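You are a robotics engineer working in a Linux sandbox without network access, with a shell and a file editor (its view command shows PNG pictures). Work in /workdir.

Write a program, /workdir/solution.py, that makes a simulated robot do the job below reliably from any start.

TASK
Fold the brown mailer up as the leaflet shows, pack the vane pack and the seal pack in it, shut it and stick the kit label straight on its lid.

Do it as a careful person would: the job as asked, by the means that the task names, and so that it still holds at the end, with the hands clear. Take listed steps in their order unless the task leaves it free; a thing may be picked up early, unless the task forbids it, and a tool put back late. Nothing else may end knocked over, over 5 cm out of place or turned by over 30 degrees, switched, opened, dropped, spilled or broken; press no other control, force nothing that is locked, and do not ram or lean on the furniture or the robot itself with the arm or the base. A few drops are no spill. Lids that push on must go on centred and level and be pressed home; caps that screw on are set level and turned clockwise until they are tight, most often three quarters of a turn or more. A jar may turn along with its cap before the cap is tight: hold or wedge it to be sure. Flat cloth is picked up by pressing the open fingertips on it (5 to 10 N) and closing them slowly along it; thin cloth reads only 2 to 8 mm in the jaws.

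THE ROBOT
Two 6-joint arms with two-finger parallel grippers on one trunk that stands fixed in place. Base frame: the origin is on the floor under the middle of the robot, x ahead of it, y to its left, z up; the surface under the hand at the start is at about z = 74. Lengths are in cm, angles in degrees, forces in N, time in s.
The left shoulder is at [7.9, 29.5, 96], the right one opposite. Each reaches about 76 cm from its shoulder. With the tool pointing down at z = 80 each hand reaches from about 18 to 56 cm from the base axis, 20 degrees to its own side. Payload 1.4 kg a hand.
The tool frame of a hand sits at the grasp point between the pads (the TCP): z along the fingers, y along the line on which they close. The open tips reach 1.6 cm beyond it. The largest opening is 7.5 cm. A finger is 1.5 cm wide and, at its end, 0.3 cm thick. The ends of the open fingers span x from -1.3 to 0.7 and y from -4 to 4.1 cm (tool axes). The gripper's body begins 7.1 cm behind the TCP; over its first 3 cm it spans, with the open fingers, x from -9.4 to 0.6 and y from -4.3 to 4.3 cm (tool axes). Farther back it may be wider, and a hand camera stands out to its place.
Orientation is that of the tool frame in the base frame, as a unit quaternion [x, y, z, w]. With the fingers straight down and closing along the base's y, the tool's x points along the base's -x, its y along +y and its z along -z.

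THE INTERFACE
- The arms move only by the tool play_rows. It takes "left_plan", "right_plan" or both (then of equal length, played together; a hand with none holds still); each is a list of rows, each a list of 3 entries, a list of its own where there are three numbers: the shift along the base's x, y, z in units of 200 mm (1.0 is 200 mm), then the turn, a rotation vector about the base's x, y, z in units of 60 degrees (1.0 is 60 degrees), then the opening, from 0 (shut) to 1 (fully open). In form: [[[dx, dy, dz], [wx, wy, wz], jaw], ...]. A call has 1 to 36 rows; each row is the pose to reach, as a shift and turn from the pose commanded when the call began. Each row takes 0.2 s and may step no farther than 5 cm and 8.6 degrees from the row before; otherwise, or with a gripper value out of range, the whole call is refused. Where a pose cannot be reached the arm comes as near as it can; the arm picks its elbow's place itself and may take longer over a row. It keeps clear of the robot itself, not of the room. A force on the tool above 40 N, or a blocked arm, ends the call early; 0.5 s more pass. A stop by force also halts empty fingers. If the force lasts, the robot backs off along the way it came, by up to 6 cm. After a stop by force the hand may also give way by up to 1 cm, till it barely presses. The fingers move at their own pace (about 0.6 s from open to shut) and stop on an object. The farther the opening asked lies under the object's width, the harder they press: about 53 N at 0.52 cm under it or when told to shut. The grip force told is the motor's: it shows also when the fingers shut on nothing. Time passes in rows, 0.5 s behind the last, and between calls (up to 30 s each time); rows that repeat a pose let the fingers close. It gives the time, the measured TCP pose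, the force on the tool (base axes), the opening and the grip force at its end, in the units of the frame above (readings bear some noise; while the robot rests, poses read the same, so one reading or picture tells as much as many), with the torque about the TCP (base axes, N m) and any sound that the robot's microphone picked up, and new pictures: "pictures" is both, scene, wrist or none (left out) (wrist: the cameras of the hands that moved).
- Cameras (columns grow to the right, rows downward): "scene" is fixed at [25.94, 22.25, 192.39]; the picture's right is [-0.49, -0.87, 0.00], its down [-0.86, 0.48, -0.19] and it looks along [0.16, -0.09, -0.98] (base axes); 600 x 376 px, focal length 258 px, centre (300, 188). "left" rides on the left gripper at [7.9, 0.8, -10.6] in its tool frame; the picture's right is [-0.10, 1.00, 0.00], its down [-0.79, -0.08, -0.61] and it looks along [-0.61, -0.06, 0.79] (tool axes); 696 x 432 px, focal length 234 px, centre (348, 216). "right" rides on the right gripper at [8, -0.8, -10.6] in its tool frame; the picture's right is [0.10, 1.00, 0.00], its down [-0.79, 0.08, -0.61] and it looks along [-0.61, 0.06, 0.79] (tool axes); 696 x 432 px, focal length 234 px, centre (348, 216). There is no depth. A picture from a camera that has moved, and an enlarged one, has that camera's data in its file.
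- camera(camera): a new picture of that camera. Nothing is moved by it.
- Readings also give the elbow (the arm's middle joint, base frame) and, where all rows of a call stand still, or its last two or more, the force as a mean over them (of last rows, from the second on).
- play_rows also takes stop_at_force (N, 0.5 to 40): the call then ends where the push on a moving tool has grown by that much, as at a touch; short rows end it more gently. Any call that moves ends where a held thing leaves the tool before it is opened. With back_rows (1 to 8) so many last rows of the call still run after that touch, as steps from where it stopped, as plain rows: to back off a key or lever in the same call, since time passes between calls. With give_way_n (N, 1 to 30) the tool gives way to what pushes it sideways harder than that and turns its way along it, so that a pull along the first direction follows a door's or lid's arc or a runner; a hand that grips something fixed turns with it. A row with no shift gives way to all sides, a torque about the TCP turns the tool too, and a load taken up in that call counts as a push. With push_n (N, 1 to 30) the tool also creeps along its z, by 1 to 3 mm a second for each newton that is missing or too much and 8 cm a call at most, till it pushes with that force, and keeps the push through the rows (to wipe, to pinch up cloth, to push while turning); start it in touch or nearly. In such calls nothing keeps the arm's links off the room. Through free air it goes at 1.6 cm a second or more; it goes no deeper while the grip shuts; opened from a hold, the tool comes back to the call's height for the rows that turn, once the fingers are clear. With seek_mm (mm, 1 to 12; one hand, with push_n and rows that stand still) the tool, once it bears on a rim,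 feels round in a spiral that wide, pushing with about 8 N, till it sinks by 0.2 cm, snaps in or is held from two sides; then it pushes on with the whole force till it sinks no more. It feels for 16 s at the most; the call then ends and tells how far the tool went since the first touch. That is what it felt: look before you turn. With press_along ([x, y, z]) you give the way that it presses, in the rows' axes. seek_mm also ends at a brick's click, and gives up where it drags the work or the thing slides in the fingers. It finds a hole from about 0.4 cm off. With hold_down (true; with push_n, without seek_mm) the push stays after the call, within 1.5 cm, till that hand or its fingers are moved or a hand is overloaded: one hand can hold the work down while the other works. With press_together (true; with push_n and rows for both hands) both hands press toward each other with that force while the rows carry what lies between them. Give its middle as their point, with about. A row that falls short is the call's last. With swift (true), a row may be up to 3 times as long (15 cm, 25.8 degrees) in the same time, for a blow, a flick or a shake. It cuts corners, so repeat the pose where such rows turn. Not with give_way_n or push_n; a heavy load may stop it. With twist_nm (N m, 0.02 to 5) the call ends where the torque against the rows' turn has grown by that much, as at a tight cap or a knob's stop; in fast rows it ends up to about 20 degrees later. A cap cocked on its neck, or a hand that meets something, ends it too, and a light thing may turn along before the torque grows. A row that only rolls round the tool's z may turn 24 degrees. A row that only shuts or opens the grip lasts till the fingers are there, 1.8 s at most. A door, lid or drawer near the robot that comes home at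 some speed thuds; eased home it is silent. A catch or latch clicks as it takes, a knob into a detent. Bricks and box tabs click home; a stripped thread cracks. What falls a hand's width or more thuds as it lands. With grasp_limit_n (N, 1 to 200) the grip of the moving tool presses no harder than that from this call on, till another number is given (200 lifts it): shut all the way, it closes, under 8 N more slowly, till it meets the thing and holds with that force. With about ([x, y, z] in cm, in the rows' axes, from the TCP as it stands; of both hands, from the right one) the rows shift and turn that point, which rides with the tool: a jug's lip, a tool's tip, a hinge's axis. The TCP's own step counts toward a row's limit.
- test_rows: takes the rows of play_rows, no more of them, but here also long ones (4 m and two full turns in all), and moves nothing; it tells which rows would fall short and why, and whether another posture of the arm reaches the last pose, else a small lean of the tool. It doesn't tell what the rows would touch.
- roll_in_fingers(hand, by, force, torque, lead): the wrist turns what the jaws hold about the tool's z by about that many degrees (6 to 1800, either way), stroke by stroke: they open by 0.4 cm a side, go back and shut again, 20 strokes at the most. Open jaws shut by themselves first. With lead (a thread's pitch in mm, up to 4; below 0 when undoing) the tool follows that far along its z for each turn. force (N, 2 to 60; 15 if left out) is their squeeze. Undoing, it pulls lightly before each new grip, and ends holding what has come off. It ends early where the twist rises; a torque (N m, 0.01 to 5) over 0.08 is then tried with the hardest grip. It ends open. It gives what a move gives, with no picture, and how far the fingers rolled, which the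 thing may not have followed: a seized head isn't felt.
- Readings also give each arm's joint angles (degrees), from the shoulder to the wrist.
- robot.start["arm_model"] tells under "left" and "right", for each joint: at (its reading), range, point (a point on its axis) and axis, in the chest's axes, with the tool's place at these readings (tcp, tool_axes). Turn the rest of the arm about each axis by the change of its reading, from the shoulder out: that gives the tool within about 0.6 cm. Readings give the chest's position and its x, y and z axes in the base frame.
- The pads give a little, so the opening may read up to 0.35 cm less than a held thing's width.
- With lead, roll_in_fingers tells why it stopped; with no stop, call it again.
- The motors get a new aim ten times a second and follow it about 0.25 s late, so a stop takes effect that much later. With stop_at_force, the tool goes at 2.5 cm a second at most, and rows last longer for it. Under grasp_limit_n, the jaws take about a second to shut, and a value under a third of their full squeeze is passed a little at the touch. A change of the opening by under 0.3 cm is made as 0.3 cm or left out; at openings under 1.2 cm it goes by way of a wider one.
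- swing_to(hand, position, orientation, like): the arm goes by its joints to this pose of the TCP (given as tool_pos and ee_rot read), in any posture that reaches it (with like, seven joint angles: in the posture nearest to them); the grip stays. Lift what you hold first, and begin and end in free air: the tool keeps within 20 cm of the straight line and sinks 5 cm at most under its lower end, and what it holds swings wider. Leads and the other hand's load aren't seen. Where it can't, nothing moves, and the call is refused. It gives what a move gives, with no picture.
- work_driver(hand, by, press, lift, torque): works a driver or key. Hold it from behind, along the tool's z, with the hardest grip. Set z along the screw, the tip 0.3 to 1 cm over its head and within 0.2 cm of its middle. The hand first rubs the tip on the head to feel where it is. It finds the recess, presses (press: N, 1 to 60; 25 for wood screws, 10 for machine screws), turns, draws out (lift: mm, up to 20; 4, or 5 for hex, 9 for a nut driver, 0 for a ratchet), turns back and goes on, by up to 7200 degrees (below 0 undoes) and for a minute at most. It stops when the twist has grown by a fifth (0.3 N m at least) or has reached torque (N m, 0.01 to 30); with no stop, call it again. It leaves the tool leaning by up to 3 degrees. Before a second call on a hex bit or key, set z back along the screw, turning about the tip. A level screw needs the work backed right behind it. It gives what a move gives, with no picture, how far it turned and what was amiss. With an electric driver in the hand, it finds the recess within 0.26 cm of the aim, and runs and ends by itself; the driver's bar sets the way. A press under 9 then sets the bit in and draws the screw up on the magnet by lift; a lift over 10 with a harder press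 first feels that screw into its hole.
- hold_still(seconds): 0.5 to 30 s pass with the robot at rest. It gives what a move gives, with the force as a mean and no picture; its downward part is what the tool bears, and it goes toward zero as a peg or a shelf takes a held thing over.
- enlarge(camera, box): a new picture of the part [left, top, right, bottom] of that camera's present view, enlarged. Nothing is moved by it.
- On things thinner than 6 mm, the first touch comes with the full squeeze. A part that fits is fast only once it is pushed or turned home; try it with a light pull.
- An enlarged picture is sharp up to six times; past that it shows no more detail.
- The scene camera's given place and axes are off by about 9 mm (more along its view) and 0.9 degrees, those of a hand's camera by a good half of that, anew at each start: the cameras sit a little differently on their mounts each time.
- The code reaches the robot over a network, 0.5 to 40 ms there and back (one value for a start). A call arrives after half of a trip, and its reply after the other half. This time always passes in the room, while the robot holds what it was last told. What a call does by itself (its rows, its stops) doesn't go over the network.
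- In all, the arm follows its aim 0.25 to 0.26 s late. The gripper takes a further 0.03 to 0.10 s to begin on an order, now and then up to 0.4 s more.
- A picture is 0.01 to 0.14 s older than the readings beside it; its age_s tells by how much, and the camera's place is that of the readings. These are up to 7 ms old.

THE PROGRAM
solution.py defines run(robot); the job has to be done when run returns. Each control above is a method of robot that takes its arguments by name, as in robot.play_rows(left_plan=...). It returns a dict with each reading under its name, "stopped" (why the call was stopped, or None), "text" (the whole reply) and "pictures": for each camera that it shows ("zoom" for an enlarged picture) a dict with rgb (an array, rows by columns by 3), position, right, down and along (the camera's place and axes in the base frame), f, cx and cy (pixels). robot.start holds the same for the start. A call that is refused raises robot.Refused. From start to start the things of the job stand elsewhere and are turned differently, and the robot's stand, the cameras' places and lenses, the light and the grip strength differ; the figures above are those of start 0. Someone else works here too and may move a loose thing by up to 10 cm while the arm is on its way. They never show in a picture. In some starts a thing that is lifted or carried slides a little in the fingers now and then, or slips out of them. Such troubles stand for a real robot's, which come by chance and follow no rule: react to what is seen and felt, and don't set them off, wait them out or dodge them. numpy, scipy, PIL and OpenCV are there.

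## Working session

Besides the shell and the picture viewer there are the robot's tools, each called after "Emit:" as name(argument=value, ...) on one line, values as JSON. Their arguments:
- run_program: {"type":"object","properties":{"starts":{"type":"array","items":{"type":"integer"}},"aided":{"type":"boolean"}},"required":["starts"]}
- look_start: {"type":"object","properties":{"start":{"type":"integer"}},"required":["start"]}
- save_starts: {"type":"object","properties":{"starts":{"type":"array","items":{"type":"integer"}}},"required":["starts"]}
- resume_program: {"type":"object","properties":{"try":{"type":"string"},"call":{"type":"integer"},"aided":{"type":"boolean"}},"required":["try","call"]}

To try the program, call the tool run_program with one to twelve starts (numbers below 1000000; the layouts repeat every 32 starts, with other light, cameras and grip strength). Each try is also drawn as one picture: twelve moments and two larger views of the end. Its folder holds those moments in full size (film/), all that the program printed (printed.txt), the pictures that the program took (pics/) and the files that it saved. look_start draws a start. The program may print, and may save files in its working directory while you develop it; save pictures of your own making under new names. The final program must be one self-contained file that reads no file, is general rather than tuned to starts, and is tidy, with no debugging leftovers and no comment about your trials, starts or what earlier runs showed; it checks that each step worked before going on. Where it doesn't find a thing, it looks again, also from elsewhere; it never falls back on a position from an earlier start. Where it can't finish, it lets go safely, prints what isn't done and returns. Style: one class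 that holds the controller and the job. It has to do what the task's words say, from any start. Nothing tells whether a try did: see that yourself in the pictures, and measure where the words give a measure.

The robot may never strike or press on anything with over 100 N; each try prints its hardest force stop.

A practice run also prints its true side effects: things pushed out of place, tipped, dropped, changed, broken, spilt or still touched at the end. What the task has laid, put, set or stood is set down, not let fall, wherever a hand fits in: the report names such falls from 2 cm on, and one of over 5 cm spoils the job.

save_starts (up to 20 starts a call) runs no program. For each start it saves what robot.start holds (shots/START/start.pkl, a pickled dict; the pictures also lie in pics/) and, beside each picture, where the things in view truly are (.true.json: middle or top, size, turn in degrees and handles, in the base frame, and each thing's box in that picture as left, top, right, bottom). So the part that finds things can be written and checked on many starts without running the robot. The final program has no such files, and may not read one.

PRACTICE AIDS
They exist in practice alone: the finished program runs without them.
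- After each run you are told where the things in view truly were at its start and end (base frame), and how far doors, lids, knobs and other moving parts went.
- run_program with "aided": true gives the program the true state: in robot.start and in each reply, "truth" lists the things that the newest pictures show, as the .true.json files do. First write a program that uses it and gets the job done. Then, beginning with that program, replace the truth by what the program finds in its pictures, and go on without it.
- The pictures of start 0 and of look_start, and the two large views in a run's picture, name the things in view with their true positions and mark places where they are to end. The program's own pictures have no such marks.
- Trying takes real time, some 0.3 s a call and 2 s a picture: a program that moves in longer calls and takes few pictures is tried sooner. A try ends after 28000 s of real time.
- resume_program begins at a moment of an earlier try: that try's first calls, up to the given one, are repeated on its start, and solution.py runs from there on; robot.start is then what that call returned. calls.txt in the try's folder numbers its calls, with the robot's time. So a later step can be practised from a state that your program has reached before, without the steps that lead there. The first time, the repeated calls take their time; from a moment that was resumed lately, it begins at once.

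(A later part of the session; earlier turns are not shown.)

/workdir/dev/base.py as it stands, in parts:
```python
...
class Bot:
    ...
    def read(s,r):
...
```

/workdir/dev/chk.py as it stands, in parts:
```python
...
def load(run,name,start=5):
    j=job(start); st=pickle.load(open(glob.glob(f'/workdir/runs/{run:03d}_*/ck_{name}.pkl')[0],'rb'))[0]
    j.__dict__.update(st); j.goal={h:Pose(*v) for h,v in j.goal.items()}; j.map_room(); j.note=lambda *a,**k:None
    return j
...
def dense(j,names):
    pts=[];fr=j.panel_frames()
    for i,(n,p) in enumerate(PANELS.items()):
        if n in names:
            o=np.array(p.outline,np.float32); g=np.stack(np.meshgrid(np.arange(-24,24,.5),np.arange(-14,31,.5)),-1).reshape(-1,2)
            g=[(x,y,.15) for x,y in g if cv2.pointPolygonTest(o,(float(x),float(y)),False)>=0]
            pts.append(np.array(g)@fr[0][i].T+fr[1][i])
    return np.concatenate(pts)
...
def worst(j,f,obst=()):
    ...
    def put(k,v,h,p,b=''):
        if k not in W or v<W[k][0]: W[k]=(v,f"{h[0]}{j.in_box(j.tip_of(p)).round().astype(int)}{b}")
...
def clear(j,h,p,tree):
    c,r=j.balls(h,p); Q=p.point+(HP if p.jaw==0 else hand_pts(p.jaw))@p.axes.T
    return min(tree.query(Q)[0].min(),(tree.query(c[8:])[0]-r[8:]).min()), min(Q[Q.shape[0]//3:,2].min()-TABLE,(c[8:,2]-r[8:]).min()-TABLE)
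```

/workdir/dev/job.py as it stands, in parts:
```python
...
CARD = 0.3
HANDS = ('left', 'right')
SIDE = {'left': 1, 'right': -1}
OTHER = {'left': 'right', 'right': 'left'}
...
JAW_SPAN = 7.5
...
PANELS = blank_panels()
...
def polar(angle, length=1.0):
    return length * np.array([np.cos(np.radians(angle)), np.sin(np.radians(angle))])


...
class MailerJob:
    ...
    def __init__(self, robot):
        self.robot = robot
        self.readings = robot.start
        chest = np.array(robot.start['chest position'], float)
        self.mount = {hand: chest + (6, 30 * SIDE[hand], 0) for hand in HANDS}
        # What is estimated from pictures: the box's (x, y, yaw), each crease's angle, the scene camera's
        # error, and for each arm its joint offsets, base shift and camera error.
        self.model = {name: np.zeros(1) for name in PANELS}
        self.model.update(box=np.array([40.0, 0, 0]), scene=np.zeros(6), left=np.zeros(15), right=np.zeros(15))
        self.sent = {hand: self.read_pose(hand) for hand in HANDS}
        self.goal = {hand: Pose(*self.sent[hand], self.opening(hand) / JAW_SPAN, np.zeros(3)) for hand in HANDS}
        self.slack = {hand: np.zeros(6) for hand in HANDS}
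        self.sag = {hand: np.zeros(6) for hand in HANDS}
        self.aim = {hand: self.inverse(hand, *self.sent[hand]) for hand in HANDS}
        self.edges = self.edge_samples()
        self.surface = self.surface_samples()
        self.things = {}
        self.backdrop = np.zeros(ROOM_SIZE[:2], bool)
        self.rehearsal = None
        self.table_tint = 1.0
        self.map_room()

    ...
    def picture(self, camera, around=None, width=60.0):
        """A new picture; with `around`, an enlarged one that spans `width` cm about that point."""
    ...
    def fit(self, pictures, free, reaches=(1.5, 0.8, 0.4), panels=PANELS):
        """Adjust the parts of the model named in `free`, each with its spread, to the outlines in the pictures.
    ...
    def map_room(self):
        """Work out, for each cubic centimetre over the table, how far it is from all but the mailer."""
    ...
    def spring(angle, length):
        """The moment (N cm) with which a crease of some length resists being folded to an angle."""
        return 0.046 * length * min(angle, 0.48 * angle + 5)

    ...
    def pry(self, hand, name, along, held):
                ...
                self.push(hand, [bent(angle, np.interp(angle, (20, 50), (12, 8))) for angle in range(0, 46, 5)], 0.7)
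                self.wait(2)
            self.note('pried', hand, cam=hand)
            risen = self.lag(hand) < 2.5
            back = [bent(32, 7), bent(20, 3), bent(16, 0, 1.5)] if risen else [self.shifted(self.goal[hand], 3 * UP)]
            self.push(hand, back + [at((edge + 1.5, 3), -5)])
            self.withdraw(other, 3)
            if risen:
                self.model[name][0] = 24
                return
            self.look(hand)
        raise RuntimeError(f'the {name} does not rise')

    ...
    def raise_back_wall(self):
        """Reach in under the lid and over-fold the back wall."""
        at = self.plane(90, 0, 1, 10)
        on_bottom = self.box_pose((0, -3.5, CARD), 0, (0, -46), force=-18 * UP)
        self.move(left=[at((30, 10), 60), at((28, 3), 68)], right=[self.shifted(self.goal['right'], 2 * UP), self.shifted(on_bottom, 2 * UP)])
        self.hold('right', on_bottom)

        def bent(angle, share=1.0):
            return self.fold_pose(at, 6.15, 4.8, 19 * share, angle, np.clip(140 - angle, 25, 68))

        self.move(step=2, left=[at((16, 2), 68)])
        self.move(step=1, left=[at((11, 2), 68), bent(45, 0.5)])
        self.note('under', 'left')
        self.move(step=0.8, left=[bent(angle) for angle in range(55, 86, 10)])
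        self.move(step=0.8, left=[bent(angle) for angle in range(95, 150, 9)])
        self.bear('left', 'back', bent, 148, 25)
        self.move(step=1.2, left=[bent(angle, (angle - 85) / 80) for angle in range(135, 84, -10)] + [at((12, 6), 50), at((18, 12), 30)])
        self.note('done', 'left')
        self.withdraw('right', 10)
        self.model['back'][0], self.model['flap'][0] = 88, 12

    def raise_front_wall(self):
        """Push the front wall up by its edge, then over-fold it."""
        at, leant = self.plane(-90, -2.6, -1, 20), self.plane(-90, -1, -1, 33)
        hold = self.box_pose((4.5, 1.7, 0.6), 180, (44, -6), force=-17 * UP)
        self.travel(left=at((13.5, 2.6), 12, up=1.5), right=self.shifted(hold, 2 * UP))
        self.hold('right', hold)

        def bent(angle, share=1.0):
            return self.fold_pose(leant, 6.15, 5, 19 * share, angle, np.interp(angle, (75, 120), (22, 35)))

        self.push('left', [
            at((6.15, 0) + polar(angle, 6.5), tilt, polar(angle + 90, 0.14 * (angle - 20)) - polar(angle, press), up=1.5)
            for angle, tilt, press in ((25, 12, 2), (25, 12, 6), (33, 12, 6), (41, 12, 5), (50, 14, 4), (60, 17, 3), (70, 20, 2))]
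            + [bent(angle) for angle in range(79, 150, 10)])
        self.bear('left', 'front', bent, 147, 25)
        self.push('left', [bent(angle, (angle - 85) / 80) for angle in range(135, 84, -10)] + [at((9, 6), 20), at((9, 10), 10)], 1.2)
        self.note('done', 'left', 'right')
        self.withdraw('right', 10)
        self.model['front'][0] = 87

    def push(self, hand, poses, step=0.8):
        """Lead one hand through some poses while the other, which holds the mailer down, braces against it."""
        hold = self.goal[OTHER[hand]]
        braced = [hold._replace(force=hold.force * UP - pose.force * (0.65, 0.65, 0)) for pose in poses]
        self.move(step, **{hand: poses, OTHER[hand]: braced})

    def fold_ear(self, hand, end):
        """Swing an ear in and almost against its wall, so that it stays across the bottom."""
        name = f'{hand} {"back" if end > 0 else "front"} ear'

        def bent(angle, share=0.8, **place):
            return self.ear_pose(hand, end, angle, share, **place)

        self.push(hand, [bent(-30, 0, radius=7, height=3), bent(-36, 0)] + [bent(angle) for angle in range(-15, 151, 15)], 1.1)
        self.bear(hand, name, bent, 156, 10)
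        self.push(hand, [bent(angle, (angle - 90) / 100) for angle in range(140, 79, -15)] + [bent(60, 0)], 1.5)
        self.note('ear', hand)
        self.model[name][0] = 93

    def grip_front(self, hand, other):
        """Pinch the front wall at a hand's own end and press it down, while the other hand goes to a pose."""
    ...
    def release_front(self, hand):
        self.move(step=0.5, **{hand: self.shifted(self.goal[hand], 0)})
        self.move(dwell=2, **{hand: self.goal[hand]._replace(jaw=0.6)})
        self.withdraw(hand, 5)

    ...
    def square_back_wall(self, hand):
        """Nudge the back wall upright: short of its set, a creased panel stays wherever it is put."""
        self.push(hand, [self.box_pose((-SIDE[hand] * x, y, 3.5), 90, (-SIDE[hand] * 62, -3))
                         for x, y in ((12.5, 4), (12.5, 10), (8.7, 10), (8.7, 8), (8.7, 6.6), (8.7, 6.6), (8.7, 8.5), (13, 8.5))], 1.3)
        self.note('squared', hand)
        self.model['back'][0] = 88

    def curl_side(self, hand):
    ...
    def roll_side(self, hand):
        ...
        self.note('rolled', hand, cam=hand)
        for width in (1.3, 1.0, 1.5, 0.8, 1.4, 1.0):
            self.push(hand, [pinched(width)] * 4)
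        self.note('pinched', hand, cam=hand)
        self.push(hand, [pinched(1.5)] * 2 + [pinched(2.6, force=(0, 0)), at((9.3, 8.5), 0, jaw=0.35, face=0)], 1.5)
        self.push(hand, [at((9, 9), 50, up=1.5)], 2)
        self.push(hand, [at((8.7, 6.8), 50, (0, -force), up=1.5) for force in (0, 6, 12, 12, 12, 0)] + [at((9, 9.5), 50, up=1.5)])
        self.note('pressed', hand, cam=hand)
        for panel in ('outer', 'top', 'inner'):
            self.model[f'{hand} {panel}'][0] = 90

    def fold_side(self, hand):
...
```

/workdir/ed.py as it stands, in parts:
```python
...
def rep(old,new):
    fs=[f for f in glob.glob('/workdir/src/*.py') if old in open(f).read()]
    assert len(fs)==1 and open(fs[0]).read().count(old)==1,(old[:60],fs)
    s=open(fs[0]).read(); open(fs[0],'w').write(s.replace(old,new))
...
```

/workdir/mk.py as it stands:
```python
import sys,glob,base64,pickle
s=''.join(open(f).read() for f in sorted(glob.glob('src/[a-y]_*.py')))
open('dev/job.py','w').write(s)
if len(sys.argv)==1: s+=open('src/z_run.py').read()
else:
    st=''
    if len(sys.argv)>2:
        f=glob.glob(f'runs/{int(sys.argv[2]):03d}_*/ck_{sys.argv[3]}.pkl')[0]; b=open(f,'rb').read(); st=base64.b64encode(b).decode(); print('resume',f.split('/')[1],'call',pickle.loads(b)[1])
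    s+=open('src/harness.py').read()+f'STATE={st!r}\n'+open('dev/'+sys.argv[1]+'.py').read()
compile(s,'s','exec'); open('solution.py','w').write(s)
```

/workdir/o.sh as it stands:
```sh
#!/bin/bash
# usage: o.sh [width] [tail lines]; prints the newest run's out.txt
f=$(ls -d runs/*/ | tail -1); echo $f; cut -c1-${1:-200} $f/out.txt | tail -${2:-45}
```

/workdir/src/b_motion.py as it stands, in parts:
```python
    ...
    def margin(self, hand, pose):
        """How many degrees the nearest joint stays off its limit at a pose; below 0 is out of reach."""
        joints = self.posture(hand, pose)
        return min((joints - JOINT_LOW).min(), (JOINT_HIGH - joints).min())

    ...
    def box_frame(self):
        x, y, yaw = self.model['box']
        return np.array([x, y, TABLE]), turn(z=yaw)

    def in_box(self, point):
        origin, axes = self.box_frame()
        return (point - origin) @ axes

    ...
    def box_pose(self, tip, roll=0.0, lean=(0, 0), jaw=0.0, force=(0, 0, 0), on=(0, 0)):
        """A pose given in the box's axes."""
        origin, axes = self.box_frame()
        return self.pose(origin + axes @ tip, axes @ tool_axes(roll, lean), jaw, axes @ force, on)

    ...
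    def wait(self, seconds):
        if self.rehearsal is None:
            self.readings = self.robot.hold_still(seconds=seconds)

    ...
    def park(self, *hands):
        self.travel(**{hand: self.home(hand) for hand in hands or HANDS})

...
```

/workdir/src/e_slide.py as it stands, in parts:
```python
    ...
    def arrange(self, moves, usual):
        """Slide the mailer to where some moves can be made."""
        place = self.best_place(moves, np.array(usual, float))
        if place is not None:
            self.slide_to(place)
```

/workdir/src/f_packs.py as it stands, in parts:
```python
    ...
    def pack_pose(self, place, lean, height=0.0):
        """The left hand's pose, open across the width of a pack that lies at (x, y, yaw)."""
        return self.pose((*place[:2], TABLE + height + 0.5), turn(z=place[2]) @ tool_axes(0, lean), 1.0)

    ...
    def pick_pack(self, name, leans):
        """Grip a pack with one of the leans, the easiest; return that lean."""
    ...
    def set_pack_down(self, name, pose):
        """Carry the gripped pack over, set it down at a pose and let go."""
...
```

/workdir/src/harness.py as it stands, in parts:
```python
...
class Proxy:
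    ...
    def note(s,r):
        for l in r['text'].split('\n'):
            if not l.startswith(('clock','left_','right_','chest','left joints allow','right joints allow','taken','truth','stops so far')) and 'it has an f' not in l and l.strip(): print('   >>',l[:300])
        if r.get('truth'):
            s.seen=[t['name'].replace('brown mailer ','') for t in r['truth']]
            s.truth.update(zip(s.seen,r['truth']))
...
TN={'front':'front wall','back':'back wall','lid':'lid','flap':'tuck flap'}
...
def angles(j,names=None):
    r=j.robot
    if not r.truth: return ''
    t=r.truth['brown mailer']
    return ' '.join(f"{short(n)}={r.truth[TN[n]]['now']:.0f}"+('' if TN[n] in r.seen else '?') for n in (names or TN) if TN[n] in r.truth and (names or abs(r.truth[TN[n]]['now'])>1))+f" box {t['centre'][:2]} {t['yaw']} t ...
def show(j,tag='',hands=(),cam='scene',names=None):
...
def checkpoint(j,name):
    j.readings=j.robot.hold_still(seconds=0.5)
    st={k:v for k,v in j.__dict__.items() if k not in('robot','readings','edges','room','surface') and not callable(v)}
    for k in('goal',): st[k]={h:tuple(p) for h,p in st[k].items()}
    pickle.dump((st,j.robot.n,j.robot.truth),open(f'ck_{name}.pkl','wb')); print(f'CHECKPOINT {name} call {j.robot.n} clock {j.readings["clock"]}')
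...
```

View /workdir/m.png

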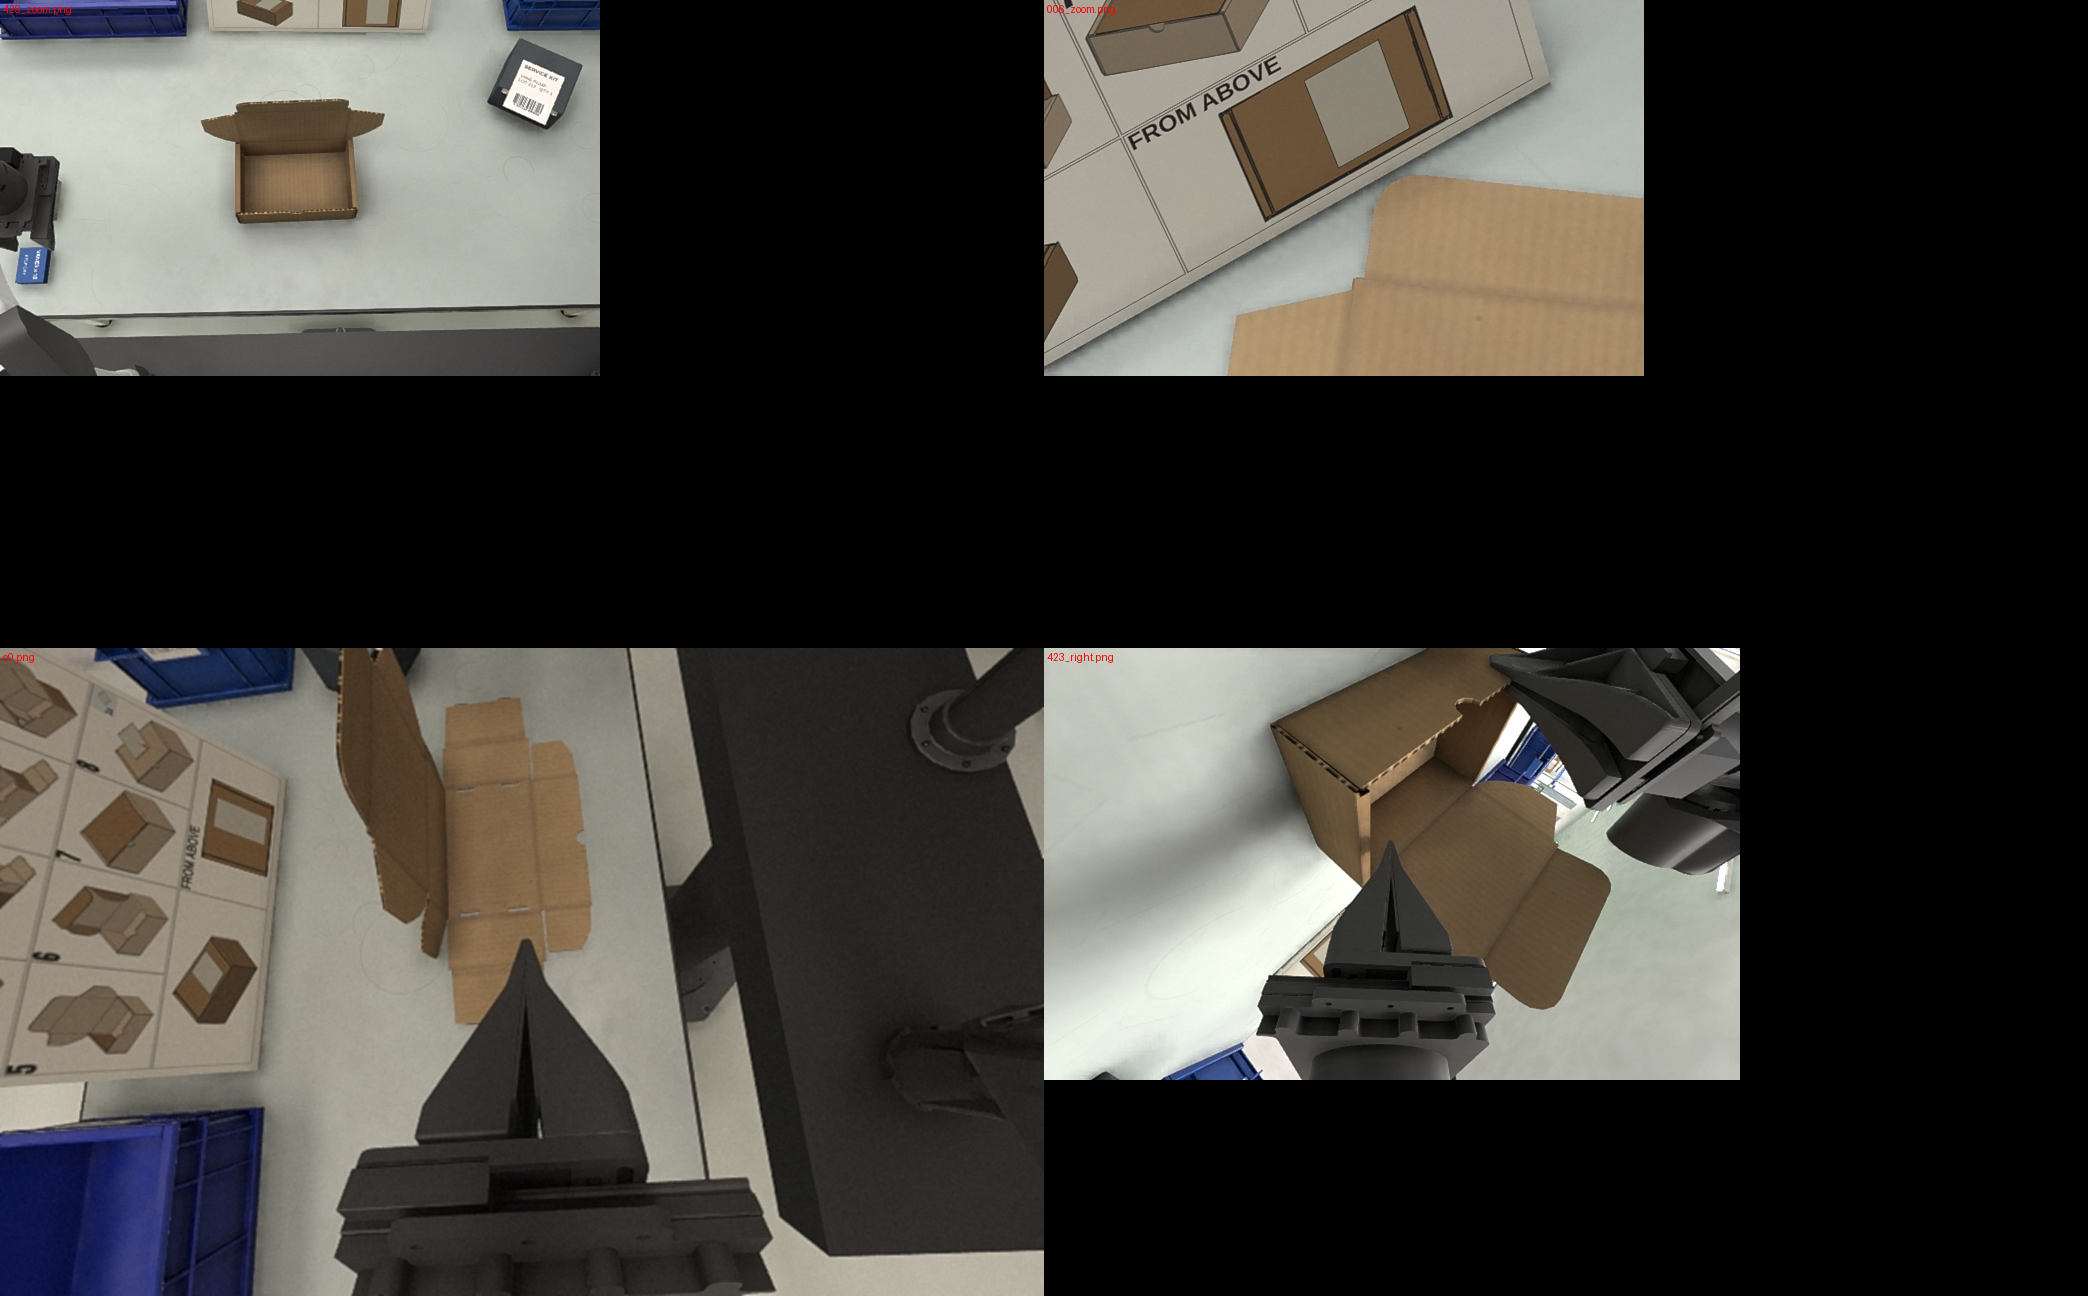

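```bash
cd /workdir && cat > src/h_shut.py <<'E'

    # ------------------------------------------------------------------ shutting the lid

    def fold_wing(self, hand):
        """Sweep a wing of the lid forward with one finger, then pinch it flat to the lid, so that it stays turned in."""
        side = -SIDE[hand]

        def swept(angle, share=1.0, radius=4.3, width=5.5):
            along, normal = (np.r_[polar(way), 0] * (side, -1, 1) for way in (angle, angle - 90))
            tip = (8.7 * side, 6.2, 12) + radius * along + 0.5 * normal + (0, width / 2, 0)
            force = share * self.spring(angle, 11) / radius * -normal * (1, angle < 90, 0)
            return self.box_pose(tip, 90 - 90 * side, (55 * side, -4), width / JAW_SPAN, force)

        self.grip_front(OTHER[hand], swept(-25, 0, 8))
        self.push(hand, [swept(-25, 0)] + [swept(angle) for angle in range(0, 61, 15)], 1)
        self.note('60', hand)
        self.push(hand, [swept(angle) for angle in range(75, 106, 15)], 1)
        self.note('105', hand)
        self.push(hand, [swept(120, width=5), swept(135, width=4.3), swept(150, 0.5, width=3.2)], 1)
        self.note('150', hand)
        self.push(hand, [swept(176, 0, width=0.6)._replace(jaw=0.0)] * 3)
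        self.wait(3)
        self.note('flat', hand)
        self.push(hand, [swept(150, 0, width=3.2), swept(120, 0, width=5), swept(90, 0), swept(60, 0, 6)], 1.5)
        self.release_front(OTHER[hand])
        self.note('wing', hand)
        self.creased(f'{hand} wing', 95)
E
python - <<'E'
from ed import *
put.file='/workdir/src/f_packs.py'
put('''    def pack(self, name, x):
        """Lay a pack on the bottom of the mailer, lengthwise from front to back; the hand leans away from the lid."""
        lean = self.pick_pack(name, [(-27, 0)])
        del self.things[name]
        self.map_room()
        origin, axes = self.box_frame()
        self.set_pack_down(name, self.pack_pose((*(origin + axes @ (x, -0.3, 0))[:2], self.model['box'][2] + 90), lean, CARD))
''')
put.file='/workdir/src/e_slide.py'
put('''    def creased(self, name, angle, spread=8.0):
        """Note the angle at which a panel has been left, and how far it may be off."""
        self.model[name][0], self.spread[name] = angle, spread

    def look(self, *hands):
        """Fit the box's place and the angles of its loose panels anew; return how far the box was off."""
        before = self.model['box'].copy()
        pictures = [self.picture('scene', self.box_frame()[0], 66)] + [self.picture(hand) for hand in hands]
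        self.matched = self.fit(pictures, dict(self.spread, box=(2, 2, 5)), (2.5, 1.5, 1.0, 0.5, 0.3))
        return np.linalg.norm((self.model['box'] - before) * (1, 1, 0.2))
''')
rep("        self.things = {}\n","        self.spread = {}\n        self.things = {}\n")
rep("                self.model[name][0] = 24\n","                self.creased(name, 24)\n")
rep("        self.model['back'][0], self.model['flap'][0] = 88, 12\n","""        for name, angle in (('back', 88), ('flap', 12), ('left back ear', -18), ('right back ear', -18)):
            self.creased(name, angle, 5)
""")
rep("        self.model['front'][0] = 87\n","""        for name, angle in (('front', 87), ('left front ear', -14), ('right front ear', -14)):
            self.creased(name, angle, 5)
""")
rep("        self.model[name][0] = 93\n","        self.creased(name, 90)\n")
rep("        self.model['back'][0] = 88\n","        self.creased('back', 88, 3)\n")
rep("""        for panel in ('outer', 'top', 'inner'):
            self.model[f'{hand} {panel}'][0] = 90
""","""        for name in ('front', 'back', *(f'{hand} {part}' for part in ('outer', 'top', 'inner', 'front ear', 'back ear'))):
            self.creased(name, 89.6, 0.3)
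""")
E
cat > dev/x19.py <<'E'
def experiment(j):
    for n in PANELS:
        if j.model[n][0]>60: j.creased(n,89.6,.3)
    j.creased('flap',12,5); j.creased('lid',0,3)
    j.look(); j.note('look'); print(j.model['box'],j.model['lid'],j.model['flap'])
    for n,x in (('vane pack',3.9),('seal pack',-3)):
        j.pack(n,x); j.note(n,'left'); t=j.robot.truth[n]; print(j.in_box(np.array(t['centre'])),t['yaw'],t.get('tilt'))
    j.park(); j.look(); j.note('look'); print(j.model['box']); checkpoint(j,'packed')
    for h in HANDS:
        j.arrange(lambda:j.fold_wing(h),(41,0,-90)); j.fold_wing(h); j.look()
    j.park(); j.look(); j.note('look'); print(j.model['box'],j.model['left wing'],j.model['right wing']); checkpoint(j,'wings')
E
python - <<'E'
s=open('/workdir/src/harness.py').read()
s=s.replace("""if n in r.truth and""","""if n in r.truth and""").replace("(names or abs(r.truth[TN[n]]['now'])>1))","(names or abs(r.truth[TN[n]]['now'])>1 and not(j.spread.get(n,9)<.5 and abs(r.truth[TN[n]]['now']-90)<7)))")
open('/workdir/src/harness.py','w').write(s)
E
python mk.py x19 83 right;  cat > /tmp/d.py <<'E'
import sys; sys.path.insert(0,'/workdir/dev')
from chk import *
j=load(83,'right')
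for h in HANDS: print(worst(j,lambda:j.fold_wing(h),('flap','left outer','right outer')))
for x in (3.9,-3):
    o,a=j.box_frame(); p=j.pack_pose((*(o+a@(x,-.3,0))[:2],j.model['box'][2]+90),(-27,0),CARD)._replace(jaw=.85)
    print(j.margin('left',p),[ (n,np.round(clear(j,'left',p,KDTree(dense(j,[n])))[0],1)) for n in('lid','flap','front','back','left inner','right inner')])
E
python /tmp/d.py
```

```text
added pack to /workdir/src/f_packs.py
added creased to /workdir/src/e_slide.py
resume 083_start5 call 376
margin 22.1 l[-16  13  12] | room 2.1 l[-16  13  12]motor | card_r 1.4 r[ 6 -6  4]g2 | table 7.2 r[ 6 -6  4]cam | gap 10.5 l[-6  5 12]f1/fin | card_l 0.7 l[-4  6 12]cam
margin -9.5 r[ 4  6 12] | room 4.7 r[16 13 12]fin | card_l 1.4 l[-6 -6  4]f2 | table 7.2 l[-6 -6  4]cam | gap 13.3 r[ 6  5 12]fin/g1 | card_r 0.7 r[ 4  6 12]cam
62.30399511769829 [('lid', np.float64(2.2)), ('flap', np.float64(2.1)), ('front', np.float64(2.1)), ('back', np.float64(4.5)), ('left inner', np.float64(7.9)), ('right inner', np.float64(0.3))]
50.02909126830893 [('lid', np.float64(2.2)), ('flap', np.float64(1.7)), ('front', np.float64(2.1)), ('back', np.float64(4.5)), ('left inner', np.float64(1.2)), ('right inner', np.float64(7.0))]
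```

```bash
cd /workdir && python - <<'E'
from ed import *
rep("(55 * side, -4), width","(60 * side, -4), width")
rep("swept(176, 0, width=0.6)","swept(176, 0, 3.6, 0.6)")
E
sed -i 's/3.9),/3.6),/' dev/x19.py; python mk.py x19 83 right
```

```text
resume 083_start5 call 376
```

Emit:
resume_program(try="083_start5", call=376, aided=true)

```text
start 5: the program ran to its end; ended at 830 s after 96 calls; force stops 0; side effects: none; picture: runs/084_start5/film.png
truly, at the start (base frame, cm): brown mailer middle [38.9, -1.4, 74.1], turned -93.0 degrees; vane pack middle [37.3, 35.7, 74.9], turned -81.0 degrees; brown mailer inside top [39.3, -1.4, 74.3], turned -93.0 degrees; seal pack middle [53.7, 22.4, 74.8], turned 74.0 degrees; kit label middle [55.7, -31.2, 81.5], turned -119.0 degrees; brown mailer right front ear middle [29.1, -13.2, 74.1], turned to -0.0 degrees (shut 90.0, open 0.0); brown mailer right outer wall middle [38.3, -14.4, 74.1], turned to 0.0 degrees (shut 90.0, open 0.0); brown mailer right wall top middle [38.2, -18.0, 74.1], turned to 0.0 degrees (shut 90.0, open 0.0); brown mailer front wall middle [29.6, -0.9, 74.1], turned to 0.0 degrees (shut 90.0, open 0.0); brown mailer right inner wall middle [38.0, -21.5, 74.1], turned to 0.0 degrees (shut 90.0, open 0.0); brown mailer right back ear middle [47.6, -14.0, 74.1], turned to 0.0 degrees (shut 90.0, open 0.0); brown mailer back wall middle [48.3, -1.8, 74.1], turned to -0.0 degrees (shut 90.0, open 0.0); brown mailer left front ear middle [30.2, 11.3, 74.1], turned to -0.0 degrees (shut 90.0, open 0.0); brown mailer left outer wall middle [39.5, 11.7, 74.1], turned to 0.0 degrees (shut 90.0, open 0.0); brown mailer right lid wing middle [57.1, -13.3, 74.1], turned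 to 0.0 degrees (shut 90.0, open 0.0); brown mailer lid middle [57.5, -2.2, 74.1], turned to -0.0 degrees (shut 90.0, open 0.0)
truly, at the end (base frame, cm): brown mailer middle [36.7, -5.7, 74.1], turned -96.0 degrees; vane pack middle [35.7, -7.7, 75.2], turned 171.0 degrees; brown mailer inside top [37.1, -5.7, 74.3], turned -96.0 degrees; seal pack middle [37.6, -1.5, 75.1], turned 1.0 degrees; kit label middle [55.7, -31.2, 81.5], turned -119.0 degrees; brown mailer right lid wing middle [39.6, -14.4, 86.7], turned to 99.0 degrees (shut 90.0, open 0.0); brown mailer right wall top middle [35.7, -15.2, 80.7], turned to 84.1 degrees (shut 90.0, open 0.0); brown mailer right outer wall middle [35.7, -15.5, 77.4], turned to 89.6 degrees (shut 90.0, open 0.0); brown mailer right inner wall middle [35.7, -14.8, 77.5], turned to 95.2 degrees (shut 90.0, open 0.0); label feeder middle [58.6, -32.8, 77.7], turned -119.0 degrees; brown mailer tuck flap middle [42.3, -6.3, 95.5], turned to 12.5 degrees (shut 90.0, open 0.0); brown mailer lid middle [42.8, -6.3, 86.6], turned to -0.6 degrees (shut 90.0, open 0.0)
truly, parts that move: brown mailer right front ear turns from 90 (shut) to 0 (open) degrees: -0 at the start, -15 to 172 on the way, 89.6 at the end; brown mailer right outer wall turns from 90 (shut) to 0 (open) degrees: 0 at the start, 0 to 90.4 on the way, 89.6 at the end; brown mailer right wall top turns from 90 (shut) to 0 (open) degrees: 0 at the start, 0 to 97.2 on the way, 84.1 at the end; brown mailer front wall turns from 90 (shut) to 0 (open) degrees: 0 at the start, 0 to 91.2 on the way, 90.3 at the end; brown mailer right inner wall turns from 90 (shut) to 0 (open) degrees: 0 at the start, 0 to 110.7 on the way, 95.2 at the end; brown mailer right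 back ear turns from 90 (shut) to 0 (open) degrees: 0 at the start, -17.6 to 151.9 on the way, 89.6 at the end; brown mailer back wall turns from 90 (shut) to 0 (open) degrees: -0 at the start, -0 to 90.4 on the way, 90.2 at the end; brown mailer left front ear turns from 90 (shut) to 0 (open) degrees: -0 at the start, -0 to -0 on the way, -0 at the end
```

```bash
cd /workdir && ./o.sh 200
```

```text
runs/084_start5/
674 #379 look flap=12 box [41.6, 10.4] -89.0 tilt 0
[ 41.44  10.37 -88.42] [-0.46] [12.64]
696 #392 vane pack flap=12? box [41.3, 7.5] -93.0 tilt 0 l [ 3.45 -0.67  7.36] want [ 3.6 -0.3  7.8] F [ 1.02  0.67 -2.2 ] w 5.85
[ 3.44 -1.14  1.2 ] -179.0 0
718 #405 seal pack flap=12 box [40.9, 8.8] -96.0 tilt 0 l [-3.03 -0.61  7.51] want [-3.  -0.3  7.8] F [-0.24 -1.29 -2.3 ] w 6.38
[-2.72  0.54  1.1 ] 1.0 0
721 #409 look flap=12 box [40.9, 8.8] -96.0 tilt 0
[ 40.72   8.77 -95.51]
CHECKPOINT packed call 410 clock 721.9
place [ 37.   2. -90.] 2.916312046592566
756 #424 60 lid=6 flap=12? lw=51 box [37.1, 2.5] -89.0 tilt 2 l [-11.07   5.09  11.69] want [-11.28   5.48  12.  ] F [-3.84  3.96 -2.6 ] w 5.5
758 #426 105 lid=2 flap=12? lw=112 box [37.1, 2.5] -89.0 tilt 0 l [-7.59  4.33 11.88] want [-8.07  4.67 12.  ] F [-2.75  3.54 -1.2 ] w 5.52
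759 #428 150 lid=-1 flap=12? lw=144 box [37.1, 2.4] -89.0 tilt 0 l [-5.12  4.7  11.87] want [-5.23  5.22 12.  ] F [-0.54 -2.69  2.  ] w 3.17
764 #431 flat lid=2 flap=12 lw=172 box [37.1, 2.5] -89.0 tilt 0 l [-5.31  5.41 11.86] want [-5.14  5.75 12.  ] F [-2.33 -2.07  2.3 ] w 0.7
770 #436 wing flap=12? lw=99 box [37.1, 2.4] -89.0 tilt 0 l [-12.24   3.75  11.54] want [-12.13   4.    12.  ] F [ 0.69 -1.01 -0.8 ] w 5.52
place [ 37.  -6. -96.] 2.836486556580775
808 #453 60 lid=6 flap=12? lw=99 rw=50 box [36.6, -5.7] -96.0 tilt 1 r [11.05  5.35 11.85] want [11.28  5.48 12.  ] F [ 3.66  1.66 -0.7 ] w 5.52
810 #455 105 lid=2 flap=12? lw=99 rw=114 box [36.6, -5.7] -96.0 tilt 0 r [ 7.38  4.51 12.13] want [ 8.07  4.67 12.  ] F [ 4.23  3.02 -1.2 ] w 5.54
812 #457 150 lid=-1 flap=12 lw=99? rw=148 box [36.6, -5.7] -96.0 tilt 0 r [ 4.82  4.95 12.19] want [ 5.23  5.22 12.  ] F [ 0.41 -7.39  2.8 ] w 2.97
816 #460 flat lid=2 flap=12 lw=99? rw=172 box [36.6, -5.7] -96.0 tilt 0 r [ 4.96  5.7  12.25] want [ 5.14  5.75 12.  ] F [ 1.92 -0.12  2.5 ] w 0.77
822 #465 wing lid=2? flap=12? lw=99 rw=99 box [36.7, -5.7] -96.0 tilt 0 r [12.1   4.11 11.99] want [12.13  4.   12.  ] F [-0.33 -0.74 -0.1 ] w 5.54
828 #471 look flap=12 lw=99? rw=99 box [36.7, -5.7] -96.0 tilt 0
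[ 36.55  -5.77 -95.7 ] [94.69] [97.49]
CHECKPOINT wings call 472 clock 829.7
real 210 cpu 10
```

```bash
cd /workdir && for r in 030 035 069 070; do echo "-- $r"; sed -n '/^def experiment/,$p' runs/${r}_start5/solution.py; done; cut -c1-170 runs/069_start5/out.txt | head -24
```

```text
-- 030
def experiment(j):
    j.survey(); j.clear_packs(); checkpoint(j,'packs')
    for N,F,d in ((12,12,(-2,3,25)),(6,6,(0,0,-25)),(6,6,(0,0,25)),(3,3,(0,0,-25)),(4,6,(0,0,25)),(6,6,(2,6,0)),(6,6,(0,-6,0))):
        g=j.model['box']+d
        j.slide(g,N,F); j.look(); print(N,F,d,'miss',j.model['box']-g)
-- 035
def experiment(j):
    j.arrange(j.raise_back_wall,(37,0,0)); checkpoint(j,'C')
    j.raise_back_wall(); checkpoint(j,'back')
    j.park('left'); j.travel(right=j.pose((31,-22,77),tool_axes(0,(-20,0))))
    print(j.read_pose('right')[0])
    r=j.robot.play_rows(right_plan=[[[-k*.1,0,0],[0,0,0],0] for k in range(1,6)]+[[[-.5,-k*.1,0],[0,0,0],0] for k in (1,2)]); print(r['right_tool_pos'])
    r=j.robot.play_rows(right_plan=[[[k*.1,0,0],[0,0,0],0] for k in range(1,6)]); print(r['right_tool_pos'])
-- 069
def experiment(j):
    j.pry('right','front',-2.6,13.5); j.note('front')
    j.raise_lid(); j.note('lid'); j.raise_back_wall(); j.note('back')
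    j.park(); j.look(); print(j.model['box'],j.model['back']); checkpoint(j,'back')
-- 070
def experiment(j):
    j.model['front'][0]=24
    j.arrange(j.raise_front_wall,(41,0,-90)); j.park(); j.look(); j.note('A'); print(j.model['box']); checkpoint(j,'A')
    j.raise_front_wall(); j.park(); j.look(); j.note('front'); print(j.model['box']); checkpoint(j,'front')
181 #119 caught  box [36.6, -0.2] -1.0 tilt 0 r [ -2.74 -12.44   0.18] want [ -2.6  -12.95   0.23] F [ 5.66 -6.04 -1.5 ] w 0.0
186 #122 pried front=7 box [36.6, -0.1] -1.0 tilt 0 r [-1.45 -6.7   4.72] want [ -2.6  -11.04   4.86] F [-0.68 -1.51  0.6 ] w 0.0
199 #132 caught front=7 box [36.6, -0.2] -1.0 tilt 0 r [ -3.02 -12.53   0.13] want [ -2.6  -12.95   0.23] F [ -1.18 -11.61   3.2 ] w 0.0
204 #135 pried front=50 box [36.6, -0.2] -1.0 tilt 0 r [ -2.93 -10.48   4.42] want [ -2.6  -11.04   4.86] F [-0.82 -7.91  1.4 ] w 0.0
208 #138 front front=25 box [36.6, -0.2] -1.0 tilt 0
219 #142 caught front=25? box [36.6, -0.1] -1.0 tilt 0 l [-0.27 30.28  0.01] want [ 0.   30.7   0.23] F [-2.49  8.87  2.9 ] w 0.0
224 #145 pried front=25? flap=42 box [36.6, -0.1] -1.0 tilt 0 l [-0.09 28.91  3.99] want [ 0.   28.99  4.36] F [-0.26  6.   -0.1 ] w 0.0
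235 #151 around front=25 flap=20 box [36.6, -0.1] -1.0 tilt 0 l [ 0.06 27.38  1.97] want [ 0.  27.4  2. ] F [ 3.24  6.13 -3.9 ] w 3.41
237 #153 pinched front=25 flap=28 box [36.6, 0.0] -1.0 tilt 0 l [-0.01 27.2   2.1 ] want [ 0.  27.4  2. ] F [ 0.29  0.8  -0.2 ] w 0.2
240 #155 40 front=25 back=38 lid=8 flap=5 box [36.6, 0.1] 0.0 tilt 0 l [ 0.2  21.96 15.04] want [ 0.   20.97 15.1 ] F [ 4.11 -0.46 -6.1 ] w 0.2 r [-0.46  3.05  0.25] want
249 #158 70 front=25 back=76 lid=6 flap=3 box [36.5, 0.3] 1.0 tilt 0 l [ 0.33 10.16 21.5 ] want [-0.    9.91 20.73] F [ 1.09  1.11 -7.1 ] w 0.22 r [-0.59  3.14  0.26] wan
254 #162 let go front=25 back=36 flap=11 box [36.5, 0.4] 0.0 tilt 0 l [-0.18 24.83 19.53] want [ 0.   24.98 19.56] F [-2.69 -1.33 -1.4 ] w 4.49
254 #163 lid front=25 back=36 flap=11 box [36.5, 0.4] 0.0 tilt 0
262 #168 under front=25 back=47 flap=11? box [36.5, 0.3] -1.0 tilt 0 l [-0.09  9.53  3.36] want [0.   9.76 3.16] F [ 0.68  2.21 -3.3 ] w 0.0
269 #173 bear 154 front=25 back=145 lid=-3 flap=13 lbe=-22 rbe=-22 box [36.5, 0.3] -1.0 tilt 0 l [-0.06  3.07  2.5 ] want [-0.    2.17  2.25] F [ 2.74  5.83 15.9 ] w 0.0
270 #176 bear 157 front=25 back=146 lid=-5 flap=11 lbe=-27 rbe=-27 box [36.5, 0.3] -1.0 tilt 0 l [-0.09  3.    2.38] want [-0.    2.06  2.03] F [ 0.53  6.31 18.  ] w 0.0
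274 #179 bear 158 front=25 back=147 lid=-6 flap=11 lbe=-29 rbe=-29 box [36.5, 0.3] -1.0 tilt 0 l [-0.08  2.98  2.31] want [-0.    2.04  1.98] F [ 0.13  6.4  18.9 ] w 0.0
281 #182 bear 157 front=25 back=148 lid=-6 flap=10 lbe=-32 rbe=-32 box [36.5, 0.2] -1.0 tilt 0 l [-0.09  2.94  2.29] want [-0.    2.05  2.01] F [-3.49  8.76 17.6 ] w 0.0
289 #185 bear 156 front=25 back=149 lid=-7 flap=9 lbe=-35 rbe=-35 box [36.5, 0.2] -1.0 tilt 0 l [-0.07  2.9   2.31] want [-0.    2.08  2.08] F [ 0.94  6.11 15.1 ] w 0.0
305 #188 done front=25 back=88 flap=10 lbe=-36? rbe=-18 box [36.5, 0.2] -1.0 tilt 0 l [-0.14 18.2  11.74] want [ 0.   18.26 11.85] F [ 4.29  0.94 -2.7 ] w 0.0
307 #190 back front=25 back=88 flap=10 lbe=-18 rbe=-18 box [36.5, 0.2] -1.0 tilt 0
[36.28  0.19 -0.22] [88.92]
CHECKPOINT back call 194 clock 311.2
real 137 cpu 2
```

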